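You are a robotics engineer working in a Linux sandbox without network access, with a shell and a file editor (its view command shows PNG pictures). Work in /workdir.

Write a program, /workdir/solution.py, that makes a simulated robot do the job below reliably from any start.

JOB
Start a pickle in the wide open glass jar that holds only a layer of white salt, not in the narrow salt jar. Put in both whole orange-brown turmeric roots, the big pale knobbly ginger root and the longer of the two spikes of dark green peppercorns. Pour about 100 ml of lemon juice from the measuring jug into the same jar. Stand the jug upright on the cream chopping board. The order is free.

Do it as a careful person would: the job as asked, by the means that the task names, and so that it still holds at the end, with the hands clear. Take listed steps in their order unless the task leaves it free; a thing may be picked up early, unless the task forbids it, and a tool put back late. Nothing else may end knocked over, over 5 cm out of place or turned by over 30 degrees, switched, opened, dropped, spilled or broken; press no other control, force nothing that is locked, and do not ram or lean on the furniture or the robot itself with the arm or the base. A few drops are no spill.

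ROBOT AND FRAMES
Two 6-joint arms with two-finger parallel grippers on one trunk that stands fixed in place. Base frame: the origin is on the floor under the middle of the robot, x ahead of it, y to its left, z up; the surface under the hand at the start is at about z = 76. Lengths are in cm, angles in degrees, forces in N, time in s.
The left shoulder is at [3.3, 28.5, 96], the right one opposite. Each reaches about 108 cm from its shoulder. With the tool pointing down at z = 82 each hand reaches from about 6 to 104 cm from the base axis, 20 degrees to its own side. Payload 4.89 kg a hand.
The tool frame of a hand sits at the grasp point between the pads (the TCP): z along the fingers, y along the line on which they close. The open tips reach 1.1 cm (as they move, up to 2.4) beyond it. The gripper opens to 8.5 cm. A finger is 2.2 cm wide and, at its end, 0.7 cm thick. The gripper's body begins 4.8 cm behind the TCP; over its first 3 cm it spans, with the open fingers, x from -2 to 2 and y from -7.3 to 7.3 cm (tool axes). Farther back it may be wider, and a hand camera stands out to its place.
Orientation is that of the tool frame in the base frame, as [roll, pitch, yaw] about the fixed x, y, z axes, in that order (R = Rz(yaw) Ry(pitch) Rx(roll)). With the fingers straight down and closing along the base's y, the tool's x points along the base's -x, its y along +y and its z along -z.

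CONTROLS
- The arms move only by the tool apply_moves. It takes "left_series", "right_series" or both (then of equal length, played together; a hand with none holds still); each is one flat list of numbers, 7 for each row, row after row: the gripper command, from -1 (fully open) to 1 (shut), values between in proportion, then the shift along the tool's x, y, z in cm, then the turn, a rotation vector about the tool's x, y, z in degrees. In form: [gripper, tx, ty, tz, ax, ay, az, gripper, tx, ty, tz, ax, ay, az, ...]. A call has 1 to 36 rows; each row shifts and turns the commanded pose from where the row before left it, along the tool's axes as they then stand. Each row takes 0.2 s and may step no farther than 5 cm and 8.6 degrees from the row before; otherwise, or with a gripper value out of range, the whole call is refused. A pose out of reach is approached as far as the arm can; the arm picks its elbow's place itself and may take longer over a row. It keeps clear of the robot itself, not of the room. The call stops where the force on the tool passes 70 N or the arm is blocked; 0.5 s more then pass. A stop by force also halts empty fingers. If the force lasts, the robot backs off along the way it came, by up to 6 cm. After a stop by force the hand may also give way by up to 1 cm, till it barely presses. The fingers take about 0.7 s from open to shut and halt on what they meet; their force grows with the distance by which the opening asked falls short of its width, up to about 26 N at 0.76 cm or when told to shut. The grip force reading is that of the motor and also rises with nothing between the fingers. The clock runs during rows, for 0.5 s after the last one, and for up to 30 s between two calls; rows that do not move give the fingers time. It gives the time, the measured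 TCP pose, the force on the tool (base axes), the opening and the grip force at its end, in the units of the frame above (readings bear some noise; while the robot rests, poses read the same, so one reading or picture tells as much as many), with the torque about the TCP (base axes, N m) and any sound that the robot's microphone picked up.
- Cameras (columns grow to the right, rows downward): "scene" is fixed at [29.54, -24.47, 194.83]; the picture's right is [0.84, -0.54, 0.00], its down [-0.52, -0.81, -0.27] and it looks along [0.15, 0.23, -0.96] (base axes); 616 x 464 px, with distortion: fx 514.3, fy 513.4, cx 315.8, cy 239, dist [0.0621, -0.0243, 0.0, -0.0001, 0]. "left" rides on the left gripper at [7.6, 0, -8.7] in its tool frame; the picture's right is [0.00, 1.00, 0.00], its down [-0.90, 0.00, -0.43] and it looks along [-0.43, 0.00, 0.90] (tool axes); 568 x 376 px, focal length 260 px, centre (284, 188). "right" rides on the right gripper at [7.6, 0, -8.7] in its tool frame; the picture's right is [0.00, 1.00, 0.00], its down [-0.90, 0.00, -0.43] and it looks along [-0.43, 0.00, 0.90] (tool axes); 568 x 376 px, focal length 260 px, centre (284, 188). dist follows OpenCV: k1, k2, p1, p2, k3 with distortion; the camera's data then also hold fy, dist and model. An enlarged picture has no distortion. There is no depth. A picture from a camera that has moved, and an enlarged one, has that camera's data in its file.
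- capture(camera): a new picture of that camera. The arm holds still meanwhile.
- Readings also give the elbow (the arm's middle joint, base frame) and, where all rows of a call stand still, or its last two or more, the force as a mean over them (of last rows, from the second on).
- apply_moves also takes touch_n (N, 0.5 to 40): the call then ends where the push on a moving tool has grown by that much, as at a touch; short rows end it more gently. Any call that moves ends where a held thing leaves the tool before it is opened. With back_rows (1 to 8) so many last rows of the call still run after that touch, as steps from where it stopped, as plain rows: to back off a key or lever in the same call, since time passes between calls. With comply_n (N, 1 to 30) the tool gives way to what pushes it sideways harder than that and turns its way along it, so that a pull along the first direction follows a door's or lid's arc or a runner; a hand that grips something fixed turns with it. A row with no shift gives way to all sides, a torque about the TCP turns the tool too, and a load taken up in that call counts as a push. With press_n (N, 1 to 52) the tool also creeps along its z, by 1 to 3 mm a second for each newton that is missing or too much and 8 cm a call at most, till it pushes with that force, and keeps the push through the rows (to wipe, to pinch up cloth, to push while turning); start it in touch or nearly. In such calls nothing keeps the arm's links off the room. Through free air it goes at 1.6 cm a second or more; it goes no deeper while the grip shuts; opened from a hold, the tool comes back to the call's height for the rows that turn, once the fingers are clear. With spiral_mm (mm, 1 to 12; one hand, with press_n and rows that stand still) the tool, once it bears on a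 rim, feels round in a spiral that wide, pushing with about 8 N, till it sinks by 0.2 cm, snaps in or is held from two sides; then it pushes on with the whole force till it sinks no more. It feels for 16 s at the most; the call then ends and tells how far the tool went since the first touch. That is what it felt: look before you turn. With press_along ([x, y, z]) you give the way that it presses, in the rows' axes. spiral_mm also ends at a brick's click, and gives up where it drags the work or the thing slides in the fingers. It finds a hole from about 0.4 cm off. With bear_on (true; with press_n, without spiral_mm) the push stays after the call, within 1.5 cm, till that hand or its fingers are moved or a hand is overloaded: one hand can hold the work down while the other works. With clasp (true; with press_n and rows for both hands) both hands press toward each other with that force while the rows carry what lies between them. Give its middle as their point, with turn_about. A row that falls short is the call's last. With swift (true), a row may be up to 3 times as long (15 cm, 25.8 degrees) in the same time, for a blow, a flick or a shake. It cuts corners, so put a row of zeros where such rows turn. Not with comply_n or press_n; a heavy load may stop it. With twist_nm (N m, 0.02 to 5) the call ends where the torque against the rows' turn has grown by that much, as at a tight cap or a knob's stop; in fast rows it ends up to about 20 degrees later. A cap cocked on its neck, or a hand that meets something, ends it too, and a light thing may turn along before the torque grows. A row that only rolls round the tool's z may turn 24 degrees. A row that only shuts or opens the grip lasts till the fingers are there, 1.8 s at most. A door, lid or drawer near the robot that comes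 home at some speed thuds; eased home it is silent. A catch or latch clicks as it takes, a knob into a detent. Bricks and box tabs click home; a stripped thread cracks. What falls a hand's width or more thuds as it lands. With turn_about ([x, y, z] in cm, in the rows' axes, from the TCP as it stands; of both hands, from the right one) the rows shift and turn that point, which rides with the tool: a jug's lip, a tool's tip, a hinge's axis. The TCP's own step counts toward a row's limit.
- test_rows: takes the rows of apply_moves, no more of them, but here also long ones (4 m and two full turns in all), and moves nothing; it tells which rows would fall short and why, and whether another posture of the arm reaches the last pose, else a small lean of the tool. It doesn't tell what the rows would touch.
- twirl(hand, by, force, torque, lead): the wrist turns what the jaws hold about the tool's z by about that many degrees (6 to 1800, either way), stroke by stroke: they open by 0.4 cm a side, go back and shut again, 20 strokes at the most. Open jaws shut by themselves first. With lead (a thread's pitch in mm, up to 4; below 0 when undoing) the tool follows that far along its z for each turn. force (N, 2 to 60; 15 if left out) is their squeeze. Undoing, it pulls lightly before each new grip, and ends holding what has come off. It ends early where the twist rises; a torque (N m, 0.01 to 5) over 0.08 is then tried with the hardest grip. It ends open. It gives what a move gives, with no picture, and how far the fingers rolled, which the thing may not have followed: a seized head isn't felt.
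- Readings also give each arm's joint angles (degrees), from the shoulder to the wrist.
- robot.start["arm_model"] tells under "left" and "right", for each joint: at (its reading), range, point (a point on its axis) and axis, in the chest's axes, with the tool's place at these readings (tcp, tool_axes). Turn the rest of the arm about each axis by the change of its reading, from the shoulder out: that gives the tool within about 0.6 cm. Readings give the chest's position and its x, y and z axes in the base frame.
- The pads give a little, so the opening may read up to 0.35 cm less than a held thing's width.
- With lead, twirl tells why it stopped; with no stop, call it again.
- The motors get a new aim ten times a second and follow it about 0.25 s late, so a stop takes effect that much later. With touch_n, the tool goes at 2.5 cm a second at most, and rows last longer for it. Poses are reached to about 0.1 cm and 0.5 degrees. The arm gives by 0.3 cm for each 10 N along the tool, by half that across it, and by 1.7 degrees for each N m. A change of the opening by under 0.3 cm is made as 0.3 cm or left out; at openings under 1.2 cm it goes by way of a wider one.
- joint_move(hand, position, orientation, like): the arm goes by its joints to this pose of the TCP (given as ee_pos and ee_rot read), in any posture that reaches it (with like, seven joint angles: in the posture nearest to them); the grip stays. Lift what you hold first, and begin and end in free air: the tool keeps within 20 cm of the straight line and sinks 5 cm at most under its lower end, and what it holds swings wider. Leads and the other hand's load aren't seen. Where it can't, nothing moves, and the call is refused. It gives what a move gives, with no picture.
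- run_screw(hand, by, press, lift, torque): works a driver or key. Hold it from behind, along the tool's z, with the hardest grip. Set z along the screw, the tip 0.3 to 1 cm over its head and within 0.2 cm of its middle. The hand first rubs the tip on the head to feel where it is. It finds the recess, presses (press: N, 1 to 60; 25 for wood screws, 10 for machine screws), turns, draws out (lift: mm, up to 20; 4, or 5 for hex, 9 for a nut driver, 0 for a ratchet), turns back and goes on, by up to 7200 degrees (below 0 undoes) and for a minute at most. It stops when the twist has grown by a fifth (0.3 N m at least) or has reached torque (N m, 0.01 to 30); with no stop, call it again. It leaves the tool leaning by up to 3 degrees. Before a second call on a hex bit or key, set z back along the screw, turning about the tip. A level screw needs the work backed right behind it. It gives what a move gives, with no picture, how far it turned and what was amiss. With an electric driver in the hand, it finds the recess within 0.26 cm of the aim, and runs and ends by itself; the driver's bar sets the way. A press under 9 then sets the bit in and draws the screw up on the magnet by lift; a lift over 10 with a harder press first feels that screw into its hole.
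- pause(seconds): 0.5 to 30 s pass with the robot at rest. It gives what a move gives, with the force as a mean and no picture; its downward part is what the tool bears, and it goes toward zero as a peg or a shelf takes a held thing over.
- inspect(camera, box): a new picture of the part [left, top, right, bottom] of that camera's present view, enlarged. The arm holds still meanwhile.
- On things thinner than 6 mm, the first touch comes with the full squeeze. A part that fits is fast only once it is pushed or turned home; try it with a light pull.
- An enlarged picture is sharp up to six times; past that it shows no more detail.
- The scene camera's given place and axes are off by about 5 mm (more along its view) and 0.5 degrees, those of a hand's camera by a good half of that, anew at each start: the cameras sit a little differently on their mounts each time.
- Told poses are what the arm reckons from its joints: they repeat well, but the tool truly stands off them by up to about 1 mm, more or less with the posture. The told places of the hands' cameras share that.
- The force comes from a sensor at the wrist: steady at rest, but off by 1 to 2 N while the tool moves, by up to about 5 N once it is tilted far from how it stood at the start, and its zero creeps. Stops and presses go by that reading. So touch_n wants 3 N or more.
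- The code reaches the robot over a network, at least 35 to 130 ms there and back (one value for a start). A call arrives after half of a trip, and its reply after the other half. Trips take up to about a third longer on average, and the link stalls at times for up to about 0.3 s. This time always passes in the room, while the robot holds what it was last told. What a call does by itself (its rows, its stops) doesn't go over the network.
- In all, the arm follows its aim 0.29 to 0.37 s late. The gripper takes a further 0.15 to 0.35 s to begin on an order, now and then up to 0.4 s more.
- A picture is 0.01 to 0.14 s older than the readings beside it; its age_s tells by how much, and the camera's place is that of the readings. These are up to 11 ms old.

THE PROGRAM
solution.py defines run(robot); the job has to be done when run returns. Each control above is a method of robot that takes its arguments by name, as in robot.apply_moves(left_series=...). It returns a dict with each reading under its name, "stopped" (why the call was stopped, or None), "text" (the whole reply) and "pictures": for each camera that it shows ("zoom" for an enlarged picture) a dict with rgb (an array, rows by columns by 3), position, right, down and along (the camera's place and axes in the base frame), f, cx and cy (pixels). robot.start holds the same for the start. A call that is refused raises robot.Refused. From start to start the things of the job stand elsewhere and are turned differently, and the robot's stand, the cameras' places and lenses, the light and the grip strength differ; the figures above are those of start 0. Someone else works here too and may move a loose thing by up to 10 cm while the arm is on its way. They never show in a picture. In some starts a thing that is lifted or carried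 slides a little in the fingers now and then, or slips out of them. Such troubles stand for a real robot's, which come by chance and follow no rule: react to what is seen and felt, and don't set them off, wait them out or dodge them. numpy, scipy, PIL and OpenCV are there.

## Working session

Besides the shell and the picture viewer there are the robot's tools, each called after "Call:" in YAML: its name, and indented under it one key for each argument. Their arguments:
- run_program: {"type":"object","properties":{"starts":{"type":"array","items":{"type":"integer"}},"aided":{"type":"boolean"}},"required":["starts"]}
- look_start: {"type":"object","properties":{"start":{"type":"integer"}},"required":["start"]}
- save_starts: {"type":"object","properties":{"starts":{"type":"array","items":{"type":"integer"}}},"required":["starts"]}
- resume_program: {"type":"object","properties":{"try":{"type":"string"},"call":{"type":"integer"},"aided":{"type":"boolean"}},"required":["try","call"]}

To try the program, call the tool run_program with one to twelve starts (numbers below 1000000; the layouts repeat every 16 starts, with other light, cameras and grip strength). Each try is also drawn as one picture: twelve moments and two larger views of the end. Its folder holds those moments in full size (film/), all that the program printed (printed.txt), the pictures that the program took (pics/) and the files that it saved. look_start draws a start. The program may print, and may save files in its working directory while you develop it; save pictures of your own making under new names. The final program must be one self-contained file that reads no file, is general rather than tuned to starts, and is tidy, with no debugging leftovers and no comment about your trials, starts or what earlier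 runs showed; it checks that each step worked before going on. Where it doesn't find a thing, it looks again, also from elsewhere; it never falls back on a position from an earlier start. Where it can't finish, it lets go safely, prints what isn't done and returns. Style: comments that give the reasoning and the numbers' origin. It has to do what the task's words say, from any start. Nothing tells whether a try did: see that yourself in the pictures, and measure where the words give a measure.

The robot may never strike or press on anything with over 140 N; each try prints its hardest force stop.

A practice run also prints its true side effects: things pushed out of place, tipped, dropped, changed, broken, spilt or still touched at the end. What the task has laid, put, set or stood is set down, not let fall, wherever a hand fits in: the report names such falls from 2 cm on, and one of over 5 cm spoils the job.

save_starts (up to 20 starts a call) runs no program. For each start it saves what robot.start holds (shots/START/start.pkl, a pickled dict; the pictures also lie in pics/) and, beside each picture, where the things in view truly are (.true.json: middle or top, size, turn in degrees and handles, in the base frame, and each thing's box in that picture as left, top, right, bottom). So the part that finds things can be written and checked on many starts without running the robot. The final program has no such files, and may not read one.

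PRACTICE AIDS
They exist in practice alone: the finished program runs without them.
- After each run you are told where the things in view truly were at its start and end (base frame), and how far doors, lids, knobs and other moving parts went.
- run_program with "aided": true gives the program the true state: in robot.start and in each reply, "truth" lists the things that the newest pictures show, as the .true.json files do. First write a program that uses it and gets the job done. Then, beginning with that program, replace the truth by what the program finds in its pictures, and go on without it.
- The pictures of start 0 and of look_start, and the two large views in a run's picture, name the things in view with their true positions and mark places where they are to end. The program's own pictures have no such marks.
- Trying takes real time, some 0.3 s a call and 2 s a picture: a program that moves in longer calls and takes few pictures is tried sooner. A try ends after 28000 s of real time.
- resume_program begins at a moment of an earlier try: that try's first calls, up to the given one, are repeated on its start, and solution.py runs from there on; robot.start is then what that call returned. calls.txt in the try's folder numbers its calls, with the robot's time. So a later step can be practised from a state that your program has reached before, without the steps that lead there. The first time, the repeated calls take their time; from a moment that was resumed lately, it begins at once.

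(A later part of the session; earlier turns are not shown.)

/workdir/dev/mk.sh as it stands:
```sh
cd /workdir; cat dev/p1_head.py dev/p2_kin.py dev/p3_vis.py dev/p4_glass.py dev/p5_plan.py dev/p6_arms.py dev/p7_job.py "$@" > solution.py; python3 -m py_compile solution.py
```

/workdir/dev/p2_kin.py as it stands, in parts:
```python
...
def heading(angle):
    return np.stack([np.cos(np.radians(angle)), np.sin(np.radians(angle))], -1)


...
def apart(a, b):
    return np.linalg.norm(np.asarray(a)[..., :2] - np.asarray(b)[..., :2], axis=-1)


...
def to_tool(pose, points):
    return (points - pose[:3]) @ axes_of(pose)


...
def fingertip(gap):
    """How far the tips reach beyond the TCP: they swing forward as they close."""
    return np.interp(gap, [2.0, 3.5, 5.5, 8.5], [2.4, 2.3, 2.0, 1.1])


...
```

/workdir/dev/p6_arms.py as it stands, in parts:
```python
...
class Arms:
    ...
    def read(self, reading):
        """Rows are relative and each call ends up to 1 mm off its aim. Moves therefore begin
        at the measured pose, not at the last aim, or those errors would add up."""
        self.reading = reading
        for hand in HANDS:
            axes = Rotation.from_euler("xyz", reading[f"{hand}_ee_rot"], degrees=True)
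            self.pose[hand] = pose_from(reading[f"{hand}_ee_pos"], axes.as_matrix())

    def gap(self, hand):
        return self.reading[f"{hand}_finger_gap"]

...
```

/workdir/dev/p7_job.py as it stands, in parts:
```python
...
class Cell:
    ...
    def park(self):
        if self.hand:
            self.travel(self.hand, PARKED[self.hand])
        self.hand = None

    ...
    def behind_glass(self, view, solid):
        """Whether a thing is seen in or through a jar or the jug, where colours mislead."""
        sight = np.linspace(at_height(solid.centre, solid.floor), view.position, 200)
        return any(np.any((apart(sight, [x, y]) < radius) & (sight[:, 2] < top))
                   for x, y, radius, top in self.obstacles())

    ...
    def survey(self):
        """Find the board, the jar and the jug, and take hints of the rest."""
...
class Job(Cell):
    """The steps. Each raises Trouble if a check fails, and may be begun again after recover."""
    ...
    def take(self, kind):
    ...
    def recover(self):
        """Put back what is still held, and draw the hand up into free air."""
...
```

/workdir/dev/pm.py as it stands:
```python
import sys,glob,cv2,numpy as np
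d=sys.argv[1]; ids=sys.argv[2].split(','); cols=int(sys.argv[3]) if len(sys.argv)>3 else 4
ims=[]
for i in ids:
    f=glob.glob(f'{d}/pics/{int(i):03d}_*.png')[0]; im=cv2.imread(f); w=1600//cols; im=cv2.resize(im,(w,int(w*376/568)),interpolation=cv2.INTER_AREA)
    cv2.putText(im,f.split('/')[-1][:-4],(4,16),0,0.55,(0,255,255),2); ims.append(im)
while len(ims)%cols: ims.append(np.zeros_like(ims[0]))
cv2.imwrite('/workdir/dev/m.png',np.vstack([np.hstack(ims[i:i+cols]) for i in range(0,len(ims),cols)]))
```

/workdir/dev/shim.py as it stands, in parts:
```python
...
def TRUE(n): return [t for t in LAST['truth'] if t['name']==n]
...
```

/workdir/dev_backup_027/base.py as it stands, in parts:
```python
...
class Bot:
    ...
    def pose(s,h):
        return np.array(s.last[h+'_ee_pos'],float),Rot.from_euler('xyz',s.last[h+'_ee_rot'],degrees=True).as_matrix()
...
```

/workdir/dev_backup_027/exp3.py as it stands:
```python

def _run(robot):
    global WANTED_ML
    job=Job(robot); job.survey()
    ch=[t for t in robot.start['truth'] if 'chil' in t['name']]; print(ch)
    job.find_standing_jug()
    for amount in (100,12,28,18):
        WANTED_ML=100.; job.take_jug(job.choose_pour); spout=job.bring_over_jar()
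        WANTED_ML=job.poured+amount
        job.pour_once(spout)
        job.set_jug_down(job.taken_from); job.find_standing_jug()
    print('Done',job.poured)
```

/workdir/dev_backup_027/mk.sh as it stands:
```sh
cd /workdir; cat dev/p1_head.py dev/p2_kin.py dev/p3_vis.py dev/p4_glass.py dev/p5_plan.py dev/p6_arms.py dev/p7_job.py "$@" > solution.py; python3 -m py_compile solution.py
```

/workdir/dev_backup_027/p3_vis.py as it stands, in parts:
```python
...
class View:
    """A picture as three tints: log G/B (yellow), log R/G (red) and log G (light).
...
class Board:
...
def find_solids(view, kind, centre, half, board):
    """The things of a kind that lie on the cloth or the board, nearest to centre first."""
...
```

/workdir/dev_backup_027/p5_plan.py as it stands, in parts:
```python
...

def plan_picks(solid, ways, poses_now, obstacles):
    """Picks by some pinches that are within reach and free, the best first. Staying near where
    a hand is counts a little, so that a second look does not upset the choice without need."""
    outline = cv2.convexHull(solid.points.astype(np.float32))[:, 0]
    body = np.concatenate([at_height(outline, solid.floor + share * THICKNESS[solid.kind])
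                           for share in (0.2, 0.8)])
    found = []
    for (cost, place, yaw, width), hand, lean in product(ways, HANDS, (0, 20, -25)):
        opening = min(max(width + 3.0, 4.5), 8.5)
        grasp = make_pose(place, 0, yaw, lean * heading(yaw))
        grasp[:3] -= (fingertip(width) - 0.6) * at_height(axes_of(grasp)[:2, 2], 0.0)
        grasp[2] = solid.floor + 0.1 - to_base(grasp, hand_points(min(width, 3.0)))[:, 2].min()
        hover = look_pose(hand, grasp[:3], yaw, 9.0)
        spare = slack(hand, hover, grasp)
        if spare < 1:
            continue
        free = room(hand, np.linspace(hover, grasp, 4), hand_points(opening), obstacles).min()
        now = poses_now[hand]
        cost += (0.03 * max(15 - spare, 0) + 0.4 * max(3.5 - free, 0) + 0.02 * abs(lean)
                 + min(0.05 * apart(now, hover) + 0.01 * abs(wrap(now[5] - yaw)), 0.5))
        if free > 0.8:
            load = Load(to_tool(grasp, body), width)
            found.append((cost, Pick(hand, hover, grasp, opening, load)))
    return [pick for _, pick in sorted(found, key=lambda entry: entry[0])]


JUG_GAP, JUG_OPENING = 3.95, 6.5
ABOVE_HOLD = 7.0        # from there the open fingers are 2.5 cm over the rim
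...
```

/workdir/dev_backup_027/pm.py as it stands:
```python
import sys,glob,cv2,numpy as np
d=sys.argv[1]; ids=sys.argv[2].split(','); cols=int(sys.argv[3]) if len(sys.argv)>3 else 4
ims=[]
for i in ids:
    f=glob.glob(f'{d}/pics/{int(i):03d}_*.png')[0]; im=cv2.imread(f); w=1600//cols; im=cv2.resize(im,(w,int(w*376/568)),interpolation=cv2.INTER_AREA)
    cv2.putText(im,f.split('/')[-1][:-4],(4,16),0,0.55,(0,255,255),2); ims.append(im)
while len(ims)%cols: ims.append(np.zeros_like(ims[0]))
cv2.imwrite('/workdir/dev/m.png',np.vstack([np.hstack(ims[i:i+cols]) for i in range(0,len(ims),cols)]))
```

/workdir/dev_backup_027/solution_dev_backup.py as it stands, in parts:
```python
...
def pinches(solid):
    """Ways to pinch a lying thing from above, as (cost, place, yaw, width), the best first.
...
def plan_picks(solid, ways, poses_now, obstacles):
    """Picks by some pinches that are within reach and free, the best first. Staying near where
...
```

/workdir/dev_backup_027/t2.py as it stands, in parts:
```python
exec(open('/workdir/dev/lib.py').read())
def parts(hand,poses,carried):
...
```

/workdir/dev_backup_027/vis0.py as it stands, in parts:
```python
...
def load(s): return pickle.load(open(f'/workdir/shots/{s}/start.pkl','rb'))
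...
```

Call:
run_program:
  starts: [88,89,90,91,92,93,94,95]

```text
start 88: the program ran to its end; ended at 383 s after 186 calls; force stops 0; side effects: none; picture: runs/033_start88/film.png
truly, at the start (base frame, cm): turmeric root middle [48.1, -18.8, 76.8], turned 114.0 degrees; wide jar middle [56.8, 22.6, 83.6], turned -74.0 degrees; turmeric root middle [58.3, -20.3, 76.8], turned -99.0 degrees; ginger root middle [84.3, -17.5, 77.4], turned -55.0 degrees; green pepper spike middle [88.5, 12.4, 77.4], turned -138.0 degrees; measuring jug middle [57.9, -0.4, 81.8], turned 75.0 degrees; chopping board top [93.8, 12.1, 76.8], turned 133.0 degrees; lighter middle [74.6, 32.4, 76.6], turned 113.0 degrees; gold lid middle [83.5, 26.6, 76.5], turned 155.0 degrees; red lid middle [86.7, 35.4, 78.4], turned 143.0 degrees
truly, at the end (base frame, cm): wide jar middle [56.8, 22.6, 83.6], turned -74.0 degrees; ginger root middle [57.5, 23.4, 78.7], turned -26.0 degrees; measuring jug middle [91.2, 11.4, 82.6], turned 147.0 degrees; chopping board top [93.8, 12.1, 76.8], turned 133.0 degrees
truly, parts that move: lighter button slides from 0 (shut) to 4 (open) mm: -0 at the start, -0 to -0 on the way, -0 at the end
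Done; 103 ml of juice were poured.

start 89: the program ran to its end; ended at 458 s after 218 calls; force stops 0; side effects: none; picture: runs/033_start89/film.png
truly, at the start (base frame, cm): turmeric root middle [53.5, 0.7, 76.8], turned -53.0 degrees; wide jar middle [55.4, 19.4, 83.6], turned 4.0 degrees; turmeric root middle [38.5, -23.7, 76.8], turned -173.0 degrees; ginger root middle [58.0, -17.0, 77.4], turned -37.0 degrees; green pepper spike middle [89.6, -10.2, 77.4], turned -115.0 degrees; measuring jug middle [41.3, 10.2, 81.8], turned -101.0 degrees; chopping board top [84.8, -7.7, 76.8], turned 88.0 degrees
truly, at the end (base frame, cm): wide jar middle [55.4, 19.4, 83.6], turned 4.0 degrees; ginger root middle [54.5, 22.5, 81.9], turned 74.0 degrees; measuring jug middle [81.1, -6.2, 82.6], turned 113.0 degrees; chopping board top [84.8, -7.7, 76.8], turned 88.0 degrees
truly, parts that move: lighter button slides from 0 (shut) to 4 (open) mm: -0 at the start, -0 to -0 on the way, -0 at the end
Trouble: the fingers are not flat on the jug's handle and wall.
Done; 92 ml of juice were poured.

start 90: the program ran to its end; ended at 457 s after 227 calls; force stops 0; side effects: none; picture: runs/033_start90/film.png
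truly, at the start (base frame, cm): turmeric root middle [39.5, -6.8, 76.8], turned 9.0 degrees; wide jar middle [55.9, 9.6, 83.6], turned -82.0 degrees; turmeric root middle [29.4, -29.6, 76.8], turned -170.0 degrees; ginger root middle [56.4, -32.7, 77.4], turned -91.0 degrees; green pepper spike middle [86.4, -22.0, 77.4], turned -20.0 degrees; measuring jug middle [61.2, -6.4, 81.8], turned 164.0 degrees; chopping board top [84.9, -22.7, 76.8], turned 88.0 degrees; orange lid middle [73.0, -54.0, 88.9], turned 90.0 degrees; small pickle jar middle [73.0, -54.0, 82.9], turned 90.0 degrees; big pickle jar middle [80.0, -68.0, 86.2], turned 90.0 degrees; salt jar middle [89.5, -50.1, 82.1], turned 90.0 degrees
truly, at the end (base frame, cm): turmeric root middle [58.3, 11.8, 77.7], turned 171.0 degrees; wide jar middle [55.9, 9.6, 83.6], turned -82.0 degrees; turmeric root middle [60.5, 9.7, 78.1], turned 49.0 degrees; ginger root middle [56.5, 9.6, 79.1], turned 121.0 degrees; measuring jug middle [84.1, -21.1, 82.6], turned 111.0 degrees; chopping board top [84.9, -22.7, 76.8], turned 88.0 degrees
truly, parts that move: lighter button slides from 0 (shut) to 4 (open) mm: -0 at the start, -0 to -0 on the way, -0 at the end
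Trouble: the turmeric did not come up with the hand.
Trouble: the turmeric did not come up with the hand.
Trouble: the turmeric did not come up with the hand.
Done; 109 ml of juice were poured.

start 91: the program ran to its end; ended at 300 s after 154 calls; force stops 0; side effects: none; picture: runs/033_start91/film.png
truly, at the start (base frame, cm): turmeric root middle [42.6, 19.4, 76.8], turned 169.0 degrees; wide jar middle [65.5, 26.5, 83.6], turned -104.0 degrees; turmeric root middle [44.5, -11.0, 76.8], turned 47.0 degrees; ginger root middle [49.7, -27.8, 77.4], turned 171.0 degrees; green pepper spike middle [78.4, -7.2, 77.4], turned 138.0 degrees; measuring jug middle [41.1, 7.9, 81.8], turned -161.0 degrees; chopping board top [79.8, -7.7, 76.8], turned 88.0 degrees
truly, at the end (base frame, cm): turmeric root middle [67.8, 28.4, 77.7], turned 75.0 degrees; wide jar middle [65.5, 26.5, 83.6], turned -104.0 degrees; green pepper spike middle [66.5, 26.8, 77.7], turned 20.0 degrees; measuring jug middle [78.2, -6.2, 82.6], turned 99.0 degrees; chopping board top [79.8, -7.7, 76.8], turned 88.0 degrees
truly, parts that move: lighter button slides from 0 (shut) to 4 (open) mm: -0 at the start, -0 to -0 on the way, -0 at the end
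Done; 95 ml of juice were poured.

start 92: the program ran to its end; ended at 307 s after 156 calls; force stops 0; side effects: none; picture: runs/033_start92/film.png
truly, at the start (base frame, cm): turmeric root middle [27.4, 0.7, 76.8], turned -54.0 degrees; wide jar middle [60.1, 21.7, 83.6], turned 166.0 degrees; turmeric root middle [26.4, -9.9, 76.8], turned -150.0 degrees; ginger root middle [52.1, 2.2, 77.4], turned -164.0 degrees; green pepper spike middle [81.8, -4.7, 77.4], turned -2.0 degrees; measuring jug middle [45.0, 17.3, 81.8], turned -96.0 degrees; chopping board top [79.8, -7.8, 76.8], turned 88.0 degrees; orange lid middle [68.0, -39.0, 88.9], turned 90.0 degrees; small pickle jar middle [68.0, -39.0, 82.9], turned 90.0 degrees; green pepper spike middle [64.5, -2.2, 76.5], turned 90.0 degrees
truly, at the end (base frame, cm): turmeric root middle [57.1, 24.1, 77.9], turned 147.0 degrees; wide jar middle [60.1, 21.7, 83.6], turned 166.0 degrees; ginger root middle [59.9, 23.8, 80.7], turned 97.0 degrees; measuring jug middle [77.4, -6.5, 82.6], turned 99.0 degrees; chopping board top [79.8, -7.8, 76.8], turned 88.0 degrees
truly, parts that move: lighter button slides from 0 (shut) to 4 (open) mm: -0 at the start, -0 to -0 on the way, -0 at the end
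Done; 91 ml of juice were poured.

start 93: the program ran to its end; ended at 424 s after 189 calls; force stops 0; side effects: none; picture: runs/033_start93/film.png
truly, at the start (base frame, cm): turmeric root middle [46.9, -12.5, 76.8], turned 93.0 degrees; wide jar middle [60.1, 17.0, 83.6], turned 90.0 degrees; turmeric root middle [32.5, -42.9, 76.8], turned 166.0 degrees; ginger root middle [62.2, -28.8, 77.4], turned 87.0 degrees; green pepper spike middle [79.8, -15.0, 77.4], turned 164.0 degrees; measuring jug middle [52.5, 0.2, 81.8], turned 108.0 degrees; chopping board top [79.8, -17.8, 76.8], turned 88.0 degrees; orange lid middle [68.0, -49.0, 88.9], turned 90.0 degrees
truly, at the end (base frame, cm): turmeric root middle [63.7, 17.1, 77.7], turned 30.0 degrees; wide jar middle [60.2, 17.0, 83.6], turned 90.0 degrees; turmeric root middle [64.9, 18.1, 78.4], turned 141.0 degrees; ginger root middle [60.2, 16.6, 79.0], turned -27.0 degrees; measuring jug middle [72.9, -16.3, 82.6], turned 120.0 degrees; chopping board top [79.8, -17.8, 76.8], turned 88.0 degrees; orange lid middle [68.0, -49.0, 88.9], turned 90.0 degrees
truly, parts that move: lighter button slides from 0 (shut) to 4 (open) mm: -0 at the start, -0 to -0 on the way, -0 at the end
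Done; 102 ml of juice were poured.

start 94: the program ran to its end; ended at 378 s after 185 calls; force stops 0; side effects: none; picture: runs/033_start94/film.png
truly, at the start (base frame, cm): turmeric root middle [41.6, -27.4, 76.8], turned 111.0 degrees; wide jar middle [60.0, 21.6, 83.6], turned 86.0 degrees; turmeric root middle [36.8, -15.3, 76.8], turned -156.0 degrees; ginger root middle [61.1, 4.1, 77.4], turned -55.0 degrees; green pepper spike middle [85.8, -12.3, 77.4], turned 68.0 degrees; measuring jug middle [39.7, 5.4, 81.8], turned 22.0 degrees; chopping board top [84.8, -12.8, 76.8], turned 88.0 degrees
truly, at the end (base frame, cm): turmeric root middle [57.5, 23.2, 77.8], turned -22.0 degrees; wide jar middle [60.0, 21.6, 83.6], turned 86.0 degrees; ginger root middle [57.2, 20.6, 82.5], turned -146.0 degrees; measuring jug middle [78.1, -11.4, 82.6], turned 115.0 degrees; chopping board top [84.8, -12.8, 76.8], turned 88.0 degrees
truly, parts that move: lighter button slides from 0 (shut) to 4 (open) mm: -0 at the start, -0 to -0 on the way, -0 at the end
Done; 97 ml of juice were poured.

start 95: the program ran to its end; ended at 397 s after 187 calls; force stops 0; side effects: none; picture: runs/033_start95/film.png
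truly, at the start (base frame, cm): turmeric root middle [31.6, -10.9, 76.8], turned 129.0 degrees; wide jar middle [67.8, 13.1, 83.6], turned -15.0 degrees; turmeric root middle [44.2, -23.8, 76.8], turned -101.0 degrees; ginger root middle [76.8, -36.6, 77.4], turned -4.0 degrees; green pepper spike middle [80.3, -15.4, 77.4], turned 84.0 degrees; measuring jug middle [43.7, 4.2, 81.8], turned 20.0 degrees; chopping board top [84.8, -17.8, 76.8], turned 88.0 degrees; orange lid middle [73.0, -49.0, 88.9], turned 90.0 degrees
truly, at the end (base frame, cm): turmeric root middle [70.1, 14.5, 77.8], turned 114.0 degrees; wide jar middle [67.8, 13.1, 83.6], turned -15.0 degrees; ginger root middle [68.6, 13.4, 79.0], turned -77.0 degrees; measuring jug middle [78.0, -16.4, 82.6], turned 130.0 degrees
truly, parts that move: lighter button slides from 0 (shut) to 4 (open) mm: -0 at the start, -0 to -0 on the way, -0 at the end
Done; 112 ml of juice were poured.
```

```bash
cd /workdir; ls runs/033_start90/pics | grep png | tr '\n' ' '; sed -n 20,110p runs/033_start90/calls.txt | sed 's/ s apply_moves/m/' | tr '\n' ';'; cat > dev/jars.py <<'EOF'
import sys,glob,json,cv2,numpy as np
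sys.path.insert(0,'/workdir'); import solution as S
# last view of the jar with an empty hand before the jug is taken
ims=[]
for d in sys.argv[1:]:
    fs=sorted(f for f in glob.glob(d+'/pics/*_zoom.png'))
    best=None
    for f in fs:
        c=json.load(open(f[:-3]+'json'))
        if c['position'][2]>112.6 and c['position'][2]<113.6: best=f
    im=cv2.imread(best); h,w=im.shape[:2]; im=im[:, (w-h)//2:(w+h)//2]; im=cv2.resize(im,(400,400),interpolation=cv2.INTER_AREA)
    cv2.putText(im,d[-7:]+' '+best.split('/')[-1][:3],(4,16),0,0.55,(0,255,255),2); ims.append(im)
while len(ims)%4: ims.append(np.zeros_like(ims[0]))
cv2.imwrite('/workdir/dev/m1.png',np.vstack([np.hstack(ims[i:i+4]) for i in range(0,len(ims),4)]))
EOF
python3 dev/jars.py runs/032_start* runs/033_start*
```

```text
000_left.png 000_right.png 000_scene.png 004_scene.png 008_zoom.png 011_zoom.png 015_zoom.png 021_zoom.png 025_zoom.png 028_zoom.png 032_right.png 038_left.png 049_zoom.png 059_zoom.png 064_right.png 068_right.png 078_scene.png 081_zoom.png 085_zoom.png 090_right.png 093_right.png 104_scene.png 107_zoom.png 111_zoom.png 115_right.png 119_right.png 128_scene.png 131_zoom.png 134_zoom.png 139_right.png 143_right.png 152_zoom.png 161_zoom.png 164_right.png 168_right.png 177_zoom.png 186_zoom.png 189_zoom.png 191_zoom.png 194_right.png 202_zoom.png 211_right.png 220_zoom.png 222_right.png 226_zoom.png 228_right.png 230_zoom.png 232_right.png 234_zoom.png 236_right.png 238_right.png 241_right.png 244_right.png 254_zoom.png 263_zoom.png 20 41.8m;21 42.9 s pause;22 43.0 s inspect;23 45.3m;24 46.4 s pause;25 46.5 s capture;26 53.0m;27 57.6m;28 58.7 s pause;29 58.8 s capture;30 61.6m;31 66.0m;32 68.1m;33 69.1m;34 71.0m;35 78.3m;36 79.5 s pause;37 79.6 s inspect;38 81.4m;39 85.3m;40 86.9m;41 88.5m;42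 90.4m;43 92.0m;44 93.1 s pause;45 93.2 s inspect;46 98.5m;47 101.2m;48 102.3 s pause;49 102.4 s capture;50 106.8m;51 107.9 s pause;52 108.0 s capture;53 110.6m;54 115.0m;55 117.2m;56 118.2m;57 119.7m;58 121.5m;59 125.6m;60 125.7 s capture;61 130.6m;62 131.7 s pause;63 131.8 s inspect;64 133.6m;65 134.7 s pause;66 134.9 s inspect;67 139.5m;68 142.2m;69 143.4 s pause;70 143.5 s capture;71 147.7m;72 148.9 s pause;73 149.0 s capture;74 151.0m;75 155.4m;76 157.1m;77 158.1m;78 159.9m;79 161.7m;80 163.5m;81 167.5m;82 167.6 s capture;83 172.3m;84 173.5 s pause;85 173.6 s inspect;86 175.4m;87 176.6 s pause;88 176.7 s inspect;89 181.2m;90 184.6m;91 185.8 s pause;92 185.9 s capture;93 190.8m;94 191.9 s pause;95 192.0 s capture;96 194.0m;97 198.6m;98 200.3m;99 201.3m;100 202.9m;101 204.6m;102 208.2m;103 208.3 s capture;104 212.2m;105 213.3 s pause;106 213.5 s inspect;107 215.3m;108 216.4 s pause;109 216.6 s inspect;110 221.2m;
```

View /workdir/dev/m1.png

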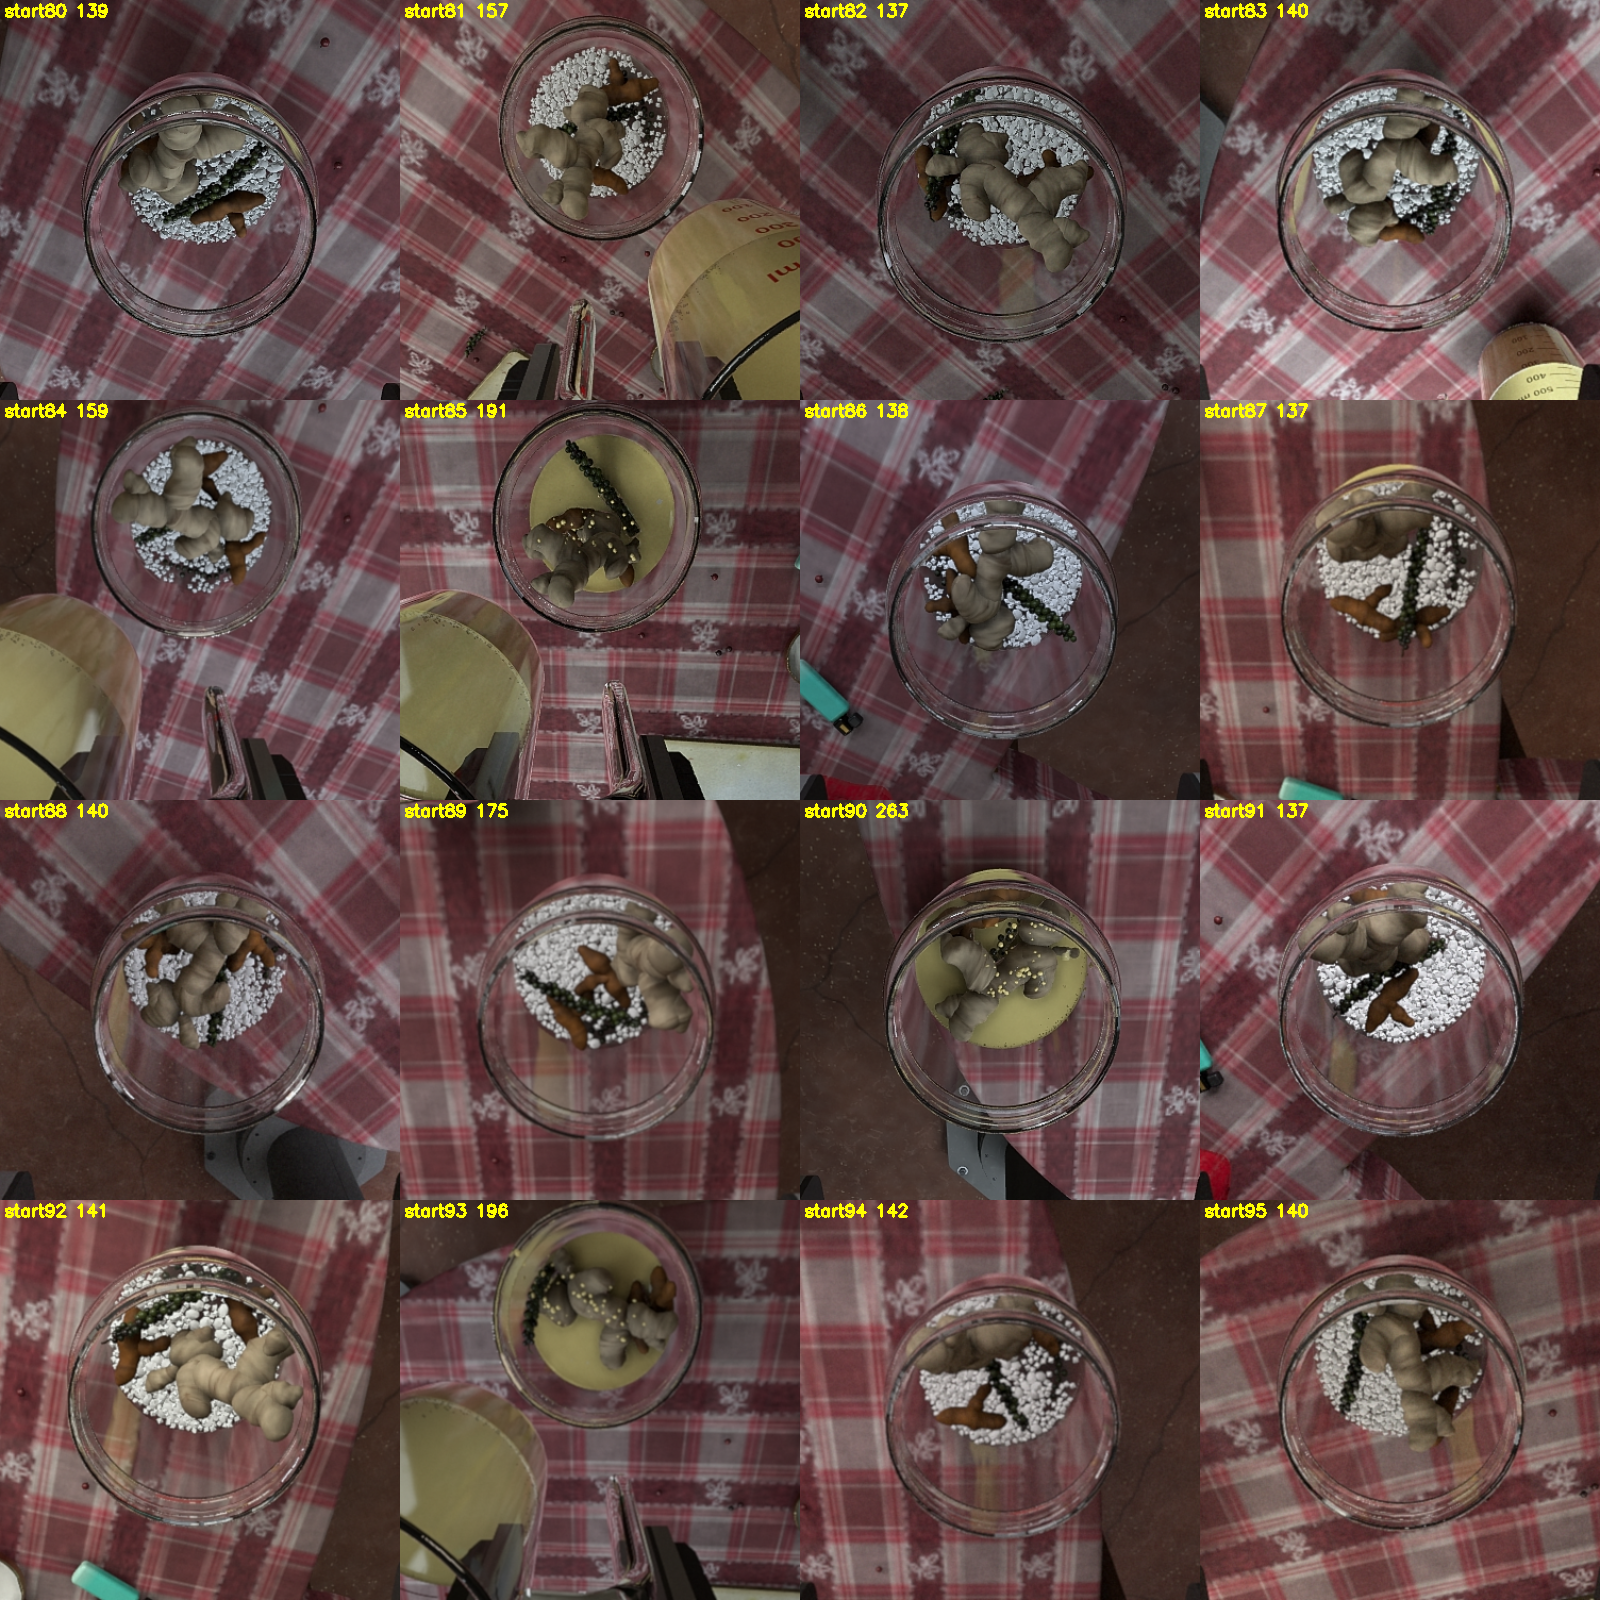

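```bash
cd /workdir && python3 dev/pm.py runs/033_start90 64,68,90,93,115,119,238,241,244 3; cat > dev/replay90.py <<'EOF'
import sys,glob,json,cv2,numpy as np
np.set_printoptions(precision=2,suppress=True,linewidth=200,legacy='1.25')
sys.path.insert(0,'/workdir'); import solution as S
def view(d,i):
    f=glob.glob(f'{d}/pics/{i:03d}_*.png')[0]; c=json.load(open(f[:-3]+'json'))
    c={k:(np.array(v,float) if isinstance(v,list) else v) for k,v in c.items()}; c['rgb']=cv2.imread(f)[...,::-1].copy()
    return S.View(c)
d='runs/033_start90'
board=S.Board(np.array([84.9,-22.7]),88)
for i in (64,68,90,93,115,119,241,244):
    v=view(d,i)
    ss=S.find_solids(v,'turmeric',np.array([29.4,-29.6]),14,board)
    print(i,v.position,v.camera['along'],v.camera['right'],[(s.centre,s.floor,len(s.points)) for s in ss])
    for s in ss[:1]:
        ways=S.pinches(s)
        ps=S.plan_picks(s,ways[:80],S.PARKED,[])
        print('   best ways',[(round(w[0],1),w[1],w[2],round(w[3],1)) for w in ways[:3]])
        print('   picks',len(ps),[(p.hand,p.grasp,round(p.load.width,1)) for p in ps[:3]])
EOF
python3 dev/replay90.py
```

```text
64 [ 22.36 -29.85 104.64] [ 0.43  0.   -0.9 ] [-0.  1.  0.] [(array([ 29.38, -29.68]), 76.0, 1205)]
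   best ways [(5.4, array([ 29.66, -27.68]), -100, 1.3), (5.6, array([ 29.79, -27.73]), -110, 1.5), (5.6, array([ 29.32, -28.3 ]), -90, 1.8)]
   picks 65 [('right', array([  29.77,  -27.08,   78.73,   -3.47,  -19.7 , -100.  ]), 1.3), ('right', array([  30.  ,  -27.15,   78.73,   -6.84,  -18.79, -110.  ]), 1.5), ('right', array([  29.72,  -27.27,   78.73,   -3.47,  -19.7 , -100.  ]), 1.4)]
68 [ 31.22 -19.72  96.45] [-0.08 -0.43 -0.9 ] [ 0.98 -0.18  0.  ] [(array([ 29.81, -29.66]), 76.0, 1182)]
   best ways [(5.5, array([ 30.02, -27.7 ]), -100, 1.3), (5.6, array([ 29.84, -27.7 ]), -90, 1.4), (5.8, array([ 29.8, -27.9]), -90, 1.4)]
   picks 59 [('right', array([  30.12,  -27.1 ,   78.73,   -3.47,  -19.7 , -100.  ]), 1.3), ('right', array([ 29.84, -27.08,  78.73,   0.  , -20.  , -90.  ]), 1.4), ('right', array([ 29.8 , -27.28,  78.73,   0.  , -20.  , -90.  ]), 1.4)]
90 [ 22.69 -30.36 104.77] [ 0.43  0.   -0.9 ] [-0.  1.  0.] [(array([ 29.81, -30.23]), 76.0, 1221)]
   best ways [(5.3, array([ 29.76, -28.38]), -90, 1.4), (5.4, array([ 29.92, -28.38]), -100, 1.4), (5.4, array([ 29.8 , -28.18]), -90, 1.3)]
   picks 50 [('right', array([ 29.76, -27.76,  78.73,   0.  , -20.  , -90.  ]), 1.4), ('right', array([  30.02,  -27.78,   78.73,   -3.47,  -19.7 , -100.  ]), 1.4), ('right', array([  30.04,  -27.58,   78.73,   -3.47,  -19.7 , -100.  ]), 1.4)]
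93 [ 31.57 -20.43  96.47] [-0.08 -0.42 -0.9 ] [ 0.99 -0.17 -0.01] [(array([ 30.21, -30.23]), 76.0, 1195)]
   best ways [(5.5, array([ 30.12, -28.26]), -90, 1.3), (5.8, array([ 30.08, -28.46]), -90, 1.4), (5.9, array([ 30.  , -28.26]), -80, 1.4)]
   picks 51 [('right', array([ 30.12, -27.64,  78.73,   0.  , -20.  , -90.  ]), 1.3), ('right', array([ 30.08, -27.84,  78.73,   0.  , -20.  , -90.  ]), 1.4), ('right', array([ 29.89, -27.65,  78.73,   3.47, -19.7 , -80.  ]), 1.4)]
115 [ 23.22 -30.95 104.7 ] [ 0.43 -0.   -0.9 ] [ 0.  1. -0.] [(array([ 30.25, -30.65]), 76.0, 1220)]
   best ways [(5.3, array([ 30.08, -28.78]), -90, 1.4), (5.4, array([ 30.08, -28.58]), -90, 1.4), (5.5, array([ 30.12, -28.98]), -90, 1.4)]
   picks 42 [('right', array([ 30.08, -28.16,  78.73,   0.  , -20.  , -90.  ]), 1.4), ('right', array([ 30.08, -27.96,  78.73,   0.  , -20.  , -90.  ]), 1.4), ('right', array([ 30.12, -28.36,  78.73,   0.  , -20.  , -90.  ]), 1.4)]
119 [ 30.2  -20.4   96.31] [-0.   -0.43 -0.9 ] [ 1.  0. -0.] [(array([ 30.63, -30.59]), 76.0, 1190)]
   best ways [(5.4, array([ 30.28, -28.63]), -80, 1.4), (5.6, array([ 30.4 , -28.66]), -90, 1.4), (5.6, array([ 30.3 , -28.82]), -80, 1.4)]
   picks 49 [('right', array([ 30.17, -28.02,  78.73,   3.47, -19.7 , -80.  ]), 1.4), ('right', array([ 30.4 , -28.04,  78.73,   0.  , -20.  , -90.  ]), 1.4), ('right', array([ 30.2 , -28.22,  78.73,   3.47, -19.7 , -80.  ]), 1.4)]
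241 [ 23.65 -34.17 104.76] [ 0.4   0.15 -0.9 ] [-0.34  0.94  0.  ] [(array([ 30.07, -31.36]), 76.0, 1242)]
   best ways [(5.3, array([ 30.04, -29.42]), -90, 1.3), (5.4, array([ 30.04, -29.22]), -90, 1.3), (5.5, array([ 30.15, -29.44]), -100, 1.4)]
   picks 46 [('right', array([ 30.04, -28.8 ,  78.73,   0.  , -20.  , -90.  ]), 1.3), ('right', array([ 30.04, -28.6 ,  78.73,   0.  , -20.  , -90.  ]), 1.3), ('right', array([  30.26,  -28.83,   78.73,   -3.47,  -19.7 , -100.  ]), 1.4)]
244 [ 30.21 -21.3   96.39] [ 0.   -0.43 -0.9 ] [ 1. -0.  0.] [(array([ 30.51, -31.21]), 76.0, 1204)]
   best ways [(5.5, array([ 30.44, -29.22]), -90, 1.3), (5.7, array([ 30.4 , -29.42]), -90, 1.4), (5.8, array([ 30.57, -29.25]), -100, 1.4)]
   picks 46 [('right', array([ 30.44, -28.6 ,  78.73,   0.  , -20.  , -90.  ]), 1.3), ('right', array([ 30.4 , -28.8 ,  78.73,   0.  , -20.  , -90.  ]), 1.4), ('right', array([  30.67,  -28.64,   78.73,   -3.47,  -19.7 , -100.  ]), 1.4)]
```

View /workdir/dev/m.png

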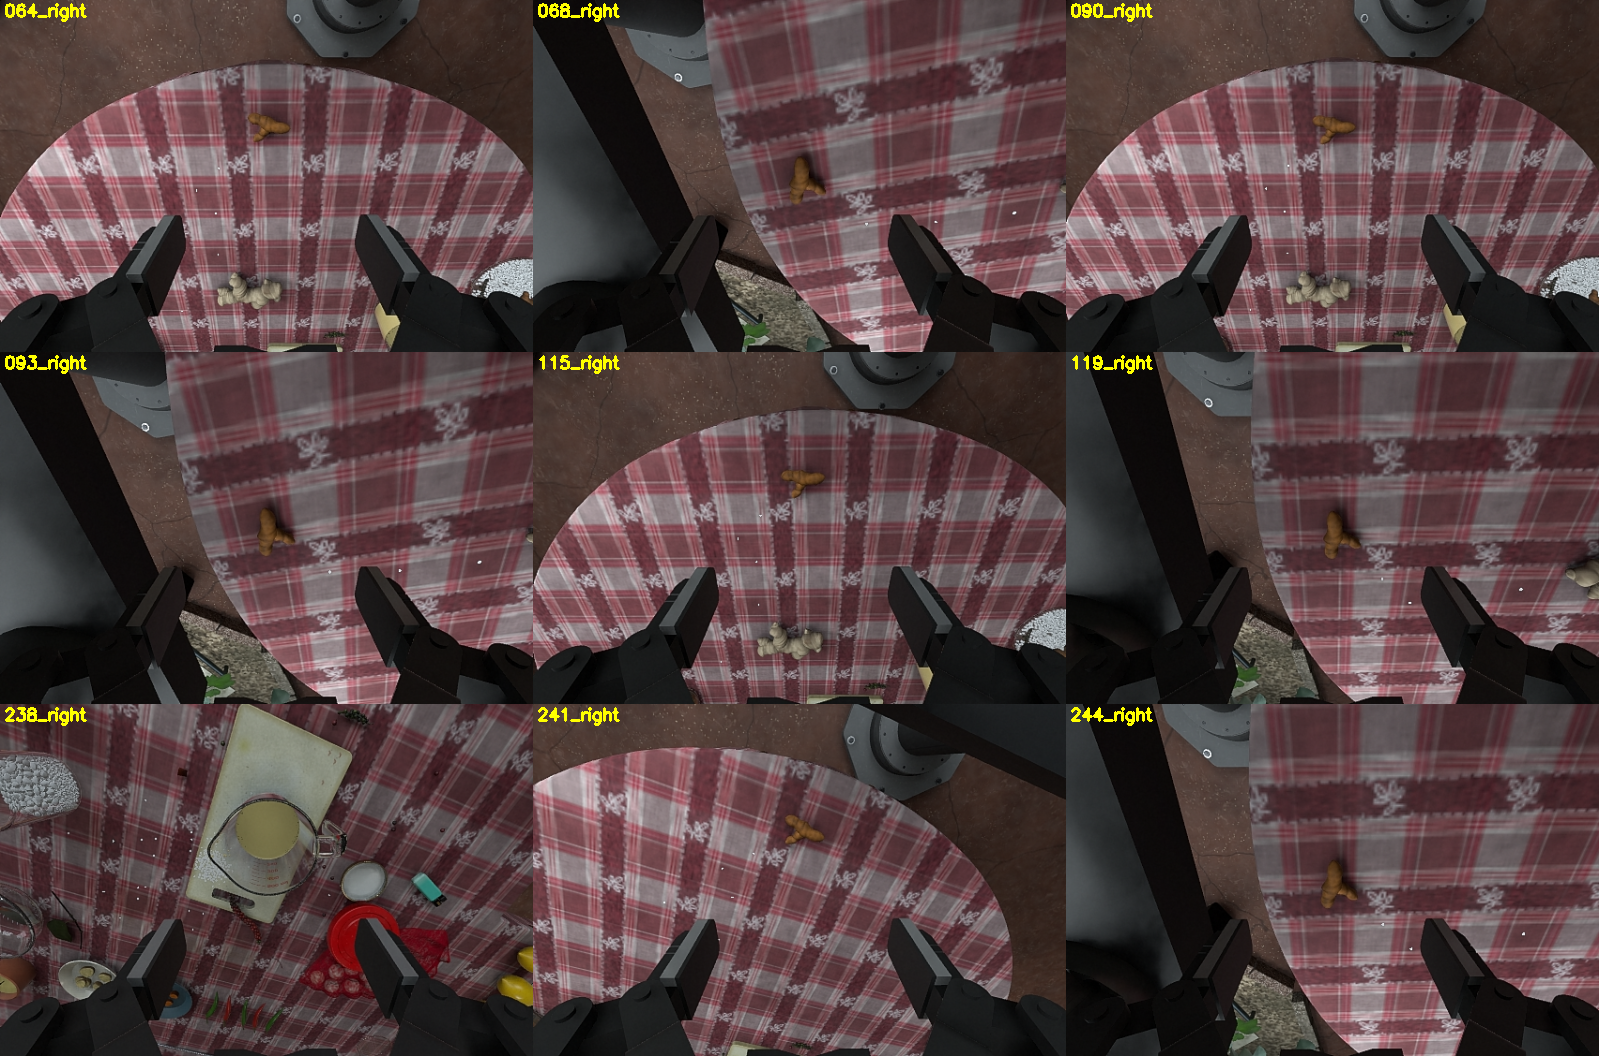

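```bash
cd /workdir && python3 - <<'EOF'
s=open('dev/p5_plan.py').read()
a=s.index('def plan_picks'); b=s.index('JUG_GAP, JUG_OPENING')
f=s[a:b].replace('(0, 20, -25)','CFG["leans"]').replace('''        grasp[:3] -= (fingertip(width) - 0.6) *''','''        if lean and (lean * heading(yaw) @ (solid.centre - place) > 0) != CFG["toward"]: continue
        grasp[:3] -= (fingertip(width) - CFG["back"]) *''')
open('dev/exp6.py','w').write('\nCFG={}\n'+f+'''
def _run(robot):
    job=Job(robot); job.survey(); arms=job.arms
    places=list(job.hints['turmeric'][:2])
    for place in places:
        for toward,back in [(True,0.6),(True,1.4),(True,2.0),(True,2.6),(False,0.6),(False,0.0)]*2:
            CFG.update(leans=(20,-25),toward=toward,back=back); job.hints['turmeric']=[place]
            try: job.take('turmeric'); res='ok'
            except Trouble as e: res=str(e)
            t=min(TRUE('turmeric root'),key=lambda t:apart(t['centre'],arms.pose[job.hand]),default=None)
            g=job.taken_from.grasp if job.taken_from else np.zeros(6)
            print('RES',toward,back,res,round(arms.gap(job.hand),2),'lean',round(np.hypot(*g[3:5])),t and (t['size'],to_tool(arms.pose[job.hand],np.array(t['centre'])),t['tilt']))
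            if res.startswith('no hand'): continue
            place=g[:2]
            job.recover()
    job.park()
''')
EOF
sh dev/mk.sh dev/shim.py dev/exp6.py
```

```text
(no output)
```

Call:
run_program:
  starts: [90,81,86,92]
  aided: true

```text
start 90: the program ran to its end; ended at 681 s after 357 calls; force stops 0; side effects: none; picture: runs/034_start90/film.png
truly, at the start (base frame, cm): turmeric root middle [39.5, -6.8, 76.8], turned 9.0 degrees; wide jar middle [55.9, 9.6, 83.6], turned -82.0 degrees; turmeric root middle [29.4, -29.6, 76.8], turned -170.0 degrees; ginger root middle [56.4, -32.7, 77.4], turned -91.0 degrees; green pepper spike middle [86.4, -22.0, 77.4], turned -20.0 degrees; measuring jug middle [61.2, -6.4, 81.8], turned 164.0 degrees; chopping board top [84.9, -22.7, 76.8], turned 88.0 degrees; orange lid middle [73.0, -54.0, 88.9], turned 90.0 degrees; small pickle jar middle [73.0, -54.0, 82.9], turned 90.0 degrees; big pickle jar middle [80.0, -68.0, 86.2], turned 90.0 degrees; salt jar middle [89.5, -50.1, 82.1], turned 90.0 degrees
truly, at the end (base frame, cm): turmeric root middle [40.9, -7.2, 76.8], turned -8.0 degrees; wide jar middle [55.9, 9.6, 83.6], turned -82.0 degrees; turmeric root middle [32.0, -32.4, 76.8], turned -101.0 degrees; ginger root middle [56.4, -32.7, 77.4], turned -91.0 degrees; green pepper spike middle [86.4, -22.0, 77.4], turned -20.0 degrees; measuring jug middle [61.2, -6.4, 81.8], turned 164.0 degrees; chopping board top [84.9, -22.7, 76.8], turned 88.0 degrees
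RES False 0.0 ok 1.59 lean 25 ([3.4, 4.6, 1.6], array([-1.44,  0.08,  1.5 ]), 21) 374 s real 42 s cpu

start 81: the program ran to its end; ended at 622 s after 349 calls; force stops 0; side effects: none; picture: runs/034_start81/film.png
truly, at the start (base frame, cm): turmeric root middle [52.6, -17.7, 76.8], turned 98.0 degrees; wide jar middle [71.6, 7.2, 83.6], turned 53.0 degrees; turmeric root middle [68.4, -43.5, 76.8], turned -102.0 degrees; ginger root middle [62.2, -20.5, 77.4], turned -76.0 degrees; green pepper spike middle [93.6, -24.3, 77.4], turned -156.0 degrees; measuring jug middle [46.2, -3.1, 81.8], turned 163.0 degrees; chopping board top [89.9, -22.7, 76.8], turned 88.0 degrees; orange lid middle [78.0, -54.0, 88.9], turned 90.0 degrees
truly, at the end (base frame, cm): turmeric root middle [53.0, -16.7, 76.8], turned 92.0 degrees; wide jar middle [71.6, 7.2, 83.6], turned 53.0 degrees; turmeric root middle [72.8, -42.3, 76.8], turned -40.0 degrees; ginger root middle [62.2, -20.5, 77.4], turned -76.0 degrees; green pepper spike middle [93.6, -24.3, 77.4], turned -156.0 degrees; measuring jug middle [46.2, -3.1, 81.8], turned 163.0 degrees; chopping board top [89.9, -22.7, 76.8], turned 88.0 degrees
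truly, parts that move: lighter button slides from 0 (shut) to 4 (open) mm: -0 at the start, -0 to -0 on the way, -0 at the end
RES False 0.0 ok 1.56 lean 25 ([3.4, 4.6, 1.6], array([-1.53,  0.11,  1.47]), 20) 348 s real 40 s cpu

start 86: the program ran to its end; ended at 645 s after 356 calls; force stops 0; side effects: none; picture: runs/034_start86/film.png
truly, at the start (base frame, cm): turmeric root middle [35.8, -26.3, 76.8], turned -168.0 degrees; wide jar middle [65.2, 22.4, 83.6], turned -35.0 degrees; turmeric root middle [32.2, -12.4, 76.8], turned 9.0 degrees; ginger root middle [58.5, -23.2, 77.4], turned 16.0 degrees; green pepper spike middle [76.5, -10.8, 77.4], turned -104.0 degrees; measuring jug middle [33.8, 5.5, 81.8], turned 107.0 degrees; chopping board top [79.8, -12.7, 76.8], turned 88.0 degrees
truly, at the end (base frame, cm): turmeric root middle [36.2, -26.3, 76.8], turned -168.0 degrees; wide jar middle [65.2, 22.4, 83.6], turned -35.0 degrees; turmeric root middle [29.7, -10.3, 76.8], turned 38.0 degrees; ginger root middle [58.5, -23.2, 77.4], turned 16.0 degrees; green pepper spike middle [76.5, -10.8, 77.4], turned -104.0 degrees; measuring jug middle [33.8, 5.5, 81.8], turned 107.0 degrees; chopping board top [79.8, -12.7, 76.8], turned 88.0 degrees
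truly, parts that move: lighter button slides from 0 (shut) to 4 (open) mm: -0 at the start, -0 to -0 on the way, -0 at the end
  !! play 636.6 recover stopped in row 18 (left hand): the force on the tool changed by as much as was asked; the commanded pose now l [-0.03  0.04 -0.08  0.13 -0.12 -0.12] [0.2, -0.2, 0.9] [] 392 s real 44 s cpu

start 92: the program ran to its end; ended at 657 s after 356 calls; force stops 0; side effects: none; picture: runs/034_start92/film.png
truly, at the start (base frame, cm): turmeric root middle [27.4, 0.7, 76.8], turned -54.0 degrees; wide jar middle [60.1, 21.7, 83.6], turned 166.0 degrees; turmeric root middle [26.4, -9.9, 76.8], turned -150.0 degrees; ginger root middle [52.1, 2.2, 77.4], turned -164.0 degrees; green pepper spike middle [81.8, -4.7, 77.4], turned -2.0 degrees; measuring jug middle [45.0, 17.3, 81.8], turned -96.0 degrees; chopping board top [79.8, -7.8, 76.8], turned 88.0 degrees; orange lid middle [68.0, -39.0, 88.9], turned 90.0 degrees; small pickle jar middle [68.0, -39.0, 82.9], turned 90.0 degrees; green pepper spike middle [64.5, -2.2, 76.5], turned 90.0 degrees
truly, at the end (base frame, cm): turmeric root middle [28.6, 1.3, 76.8], turned -68.0 degrees; wide jar middle [60.1, 21.7, 83.6], turned 166.0 degrees; turmeric root middle [30.4, -12.9, 76.8], turned -111.0 degrees; ginger root middle [52.1, 2.2, 77.4], turned -164.0 degrees; green pepper spike middle [81.8, -4.7, 77.4], turned -2.0 degrees; measuring jug middle [45.0, 17.3, 81.8], turned -96.0 degrees; chopping board top [79.8, -7.8, 76.8], turned 88.0 degrees
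RES False 0.0 ok 1.51 lean 20 ([3.6, 5.2, 1.7], array([1.52, 0.64, 1.49]), 20) 394 s real 46 s cpu
```

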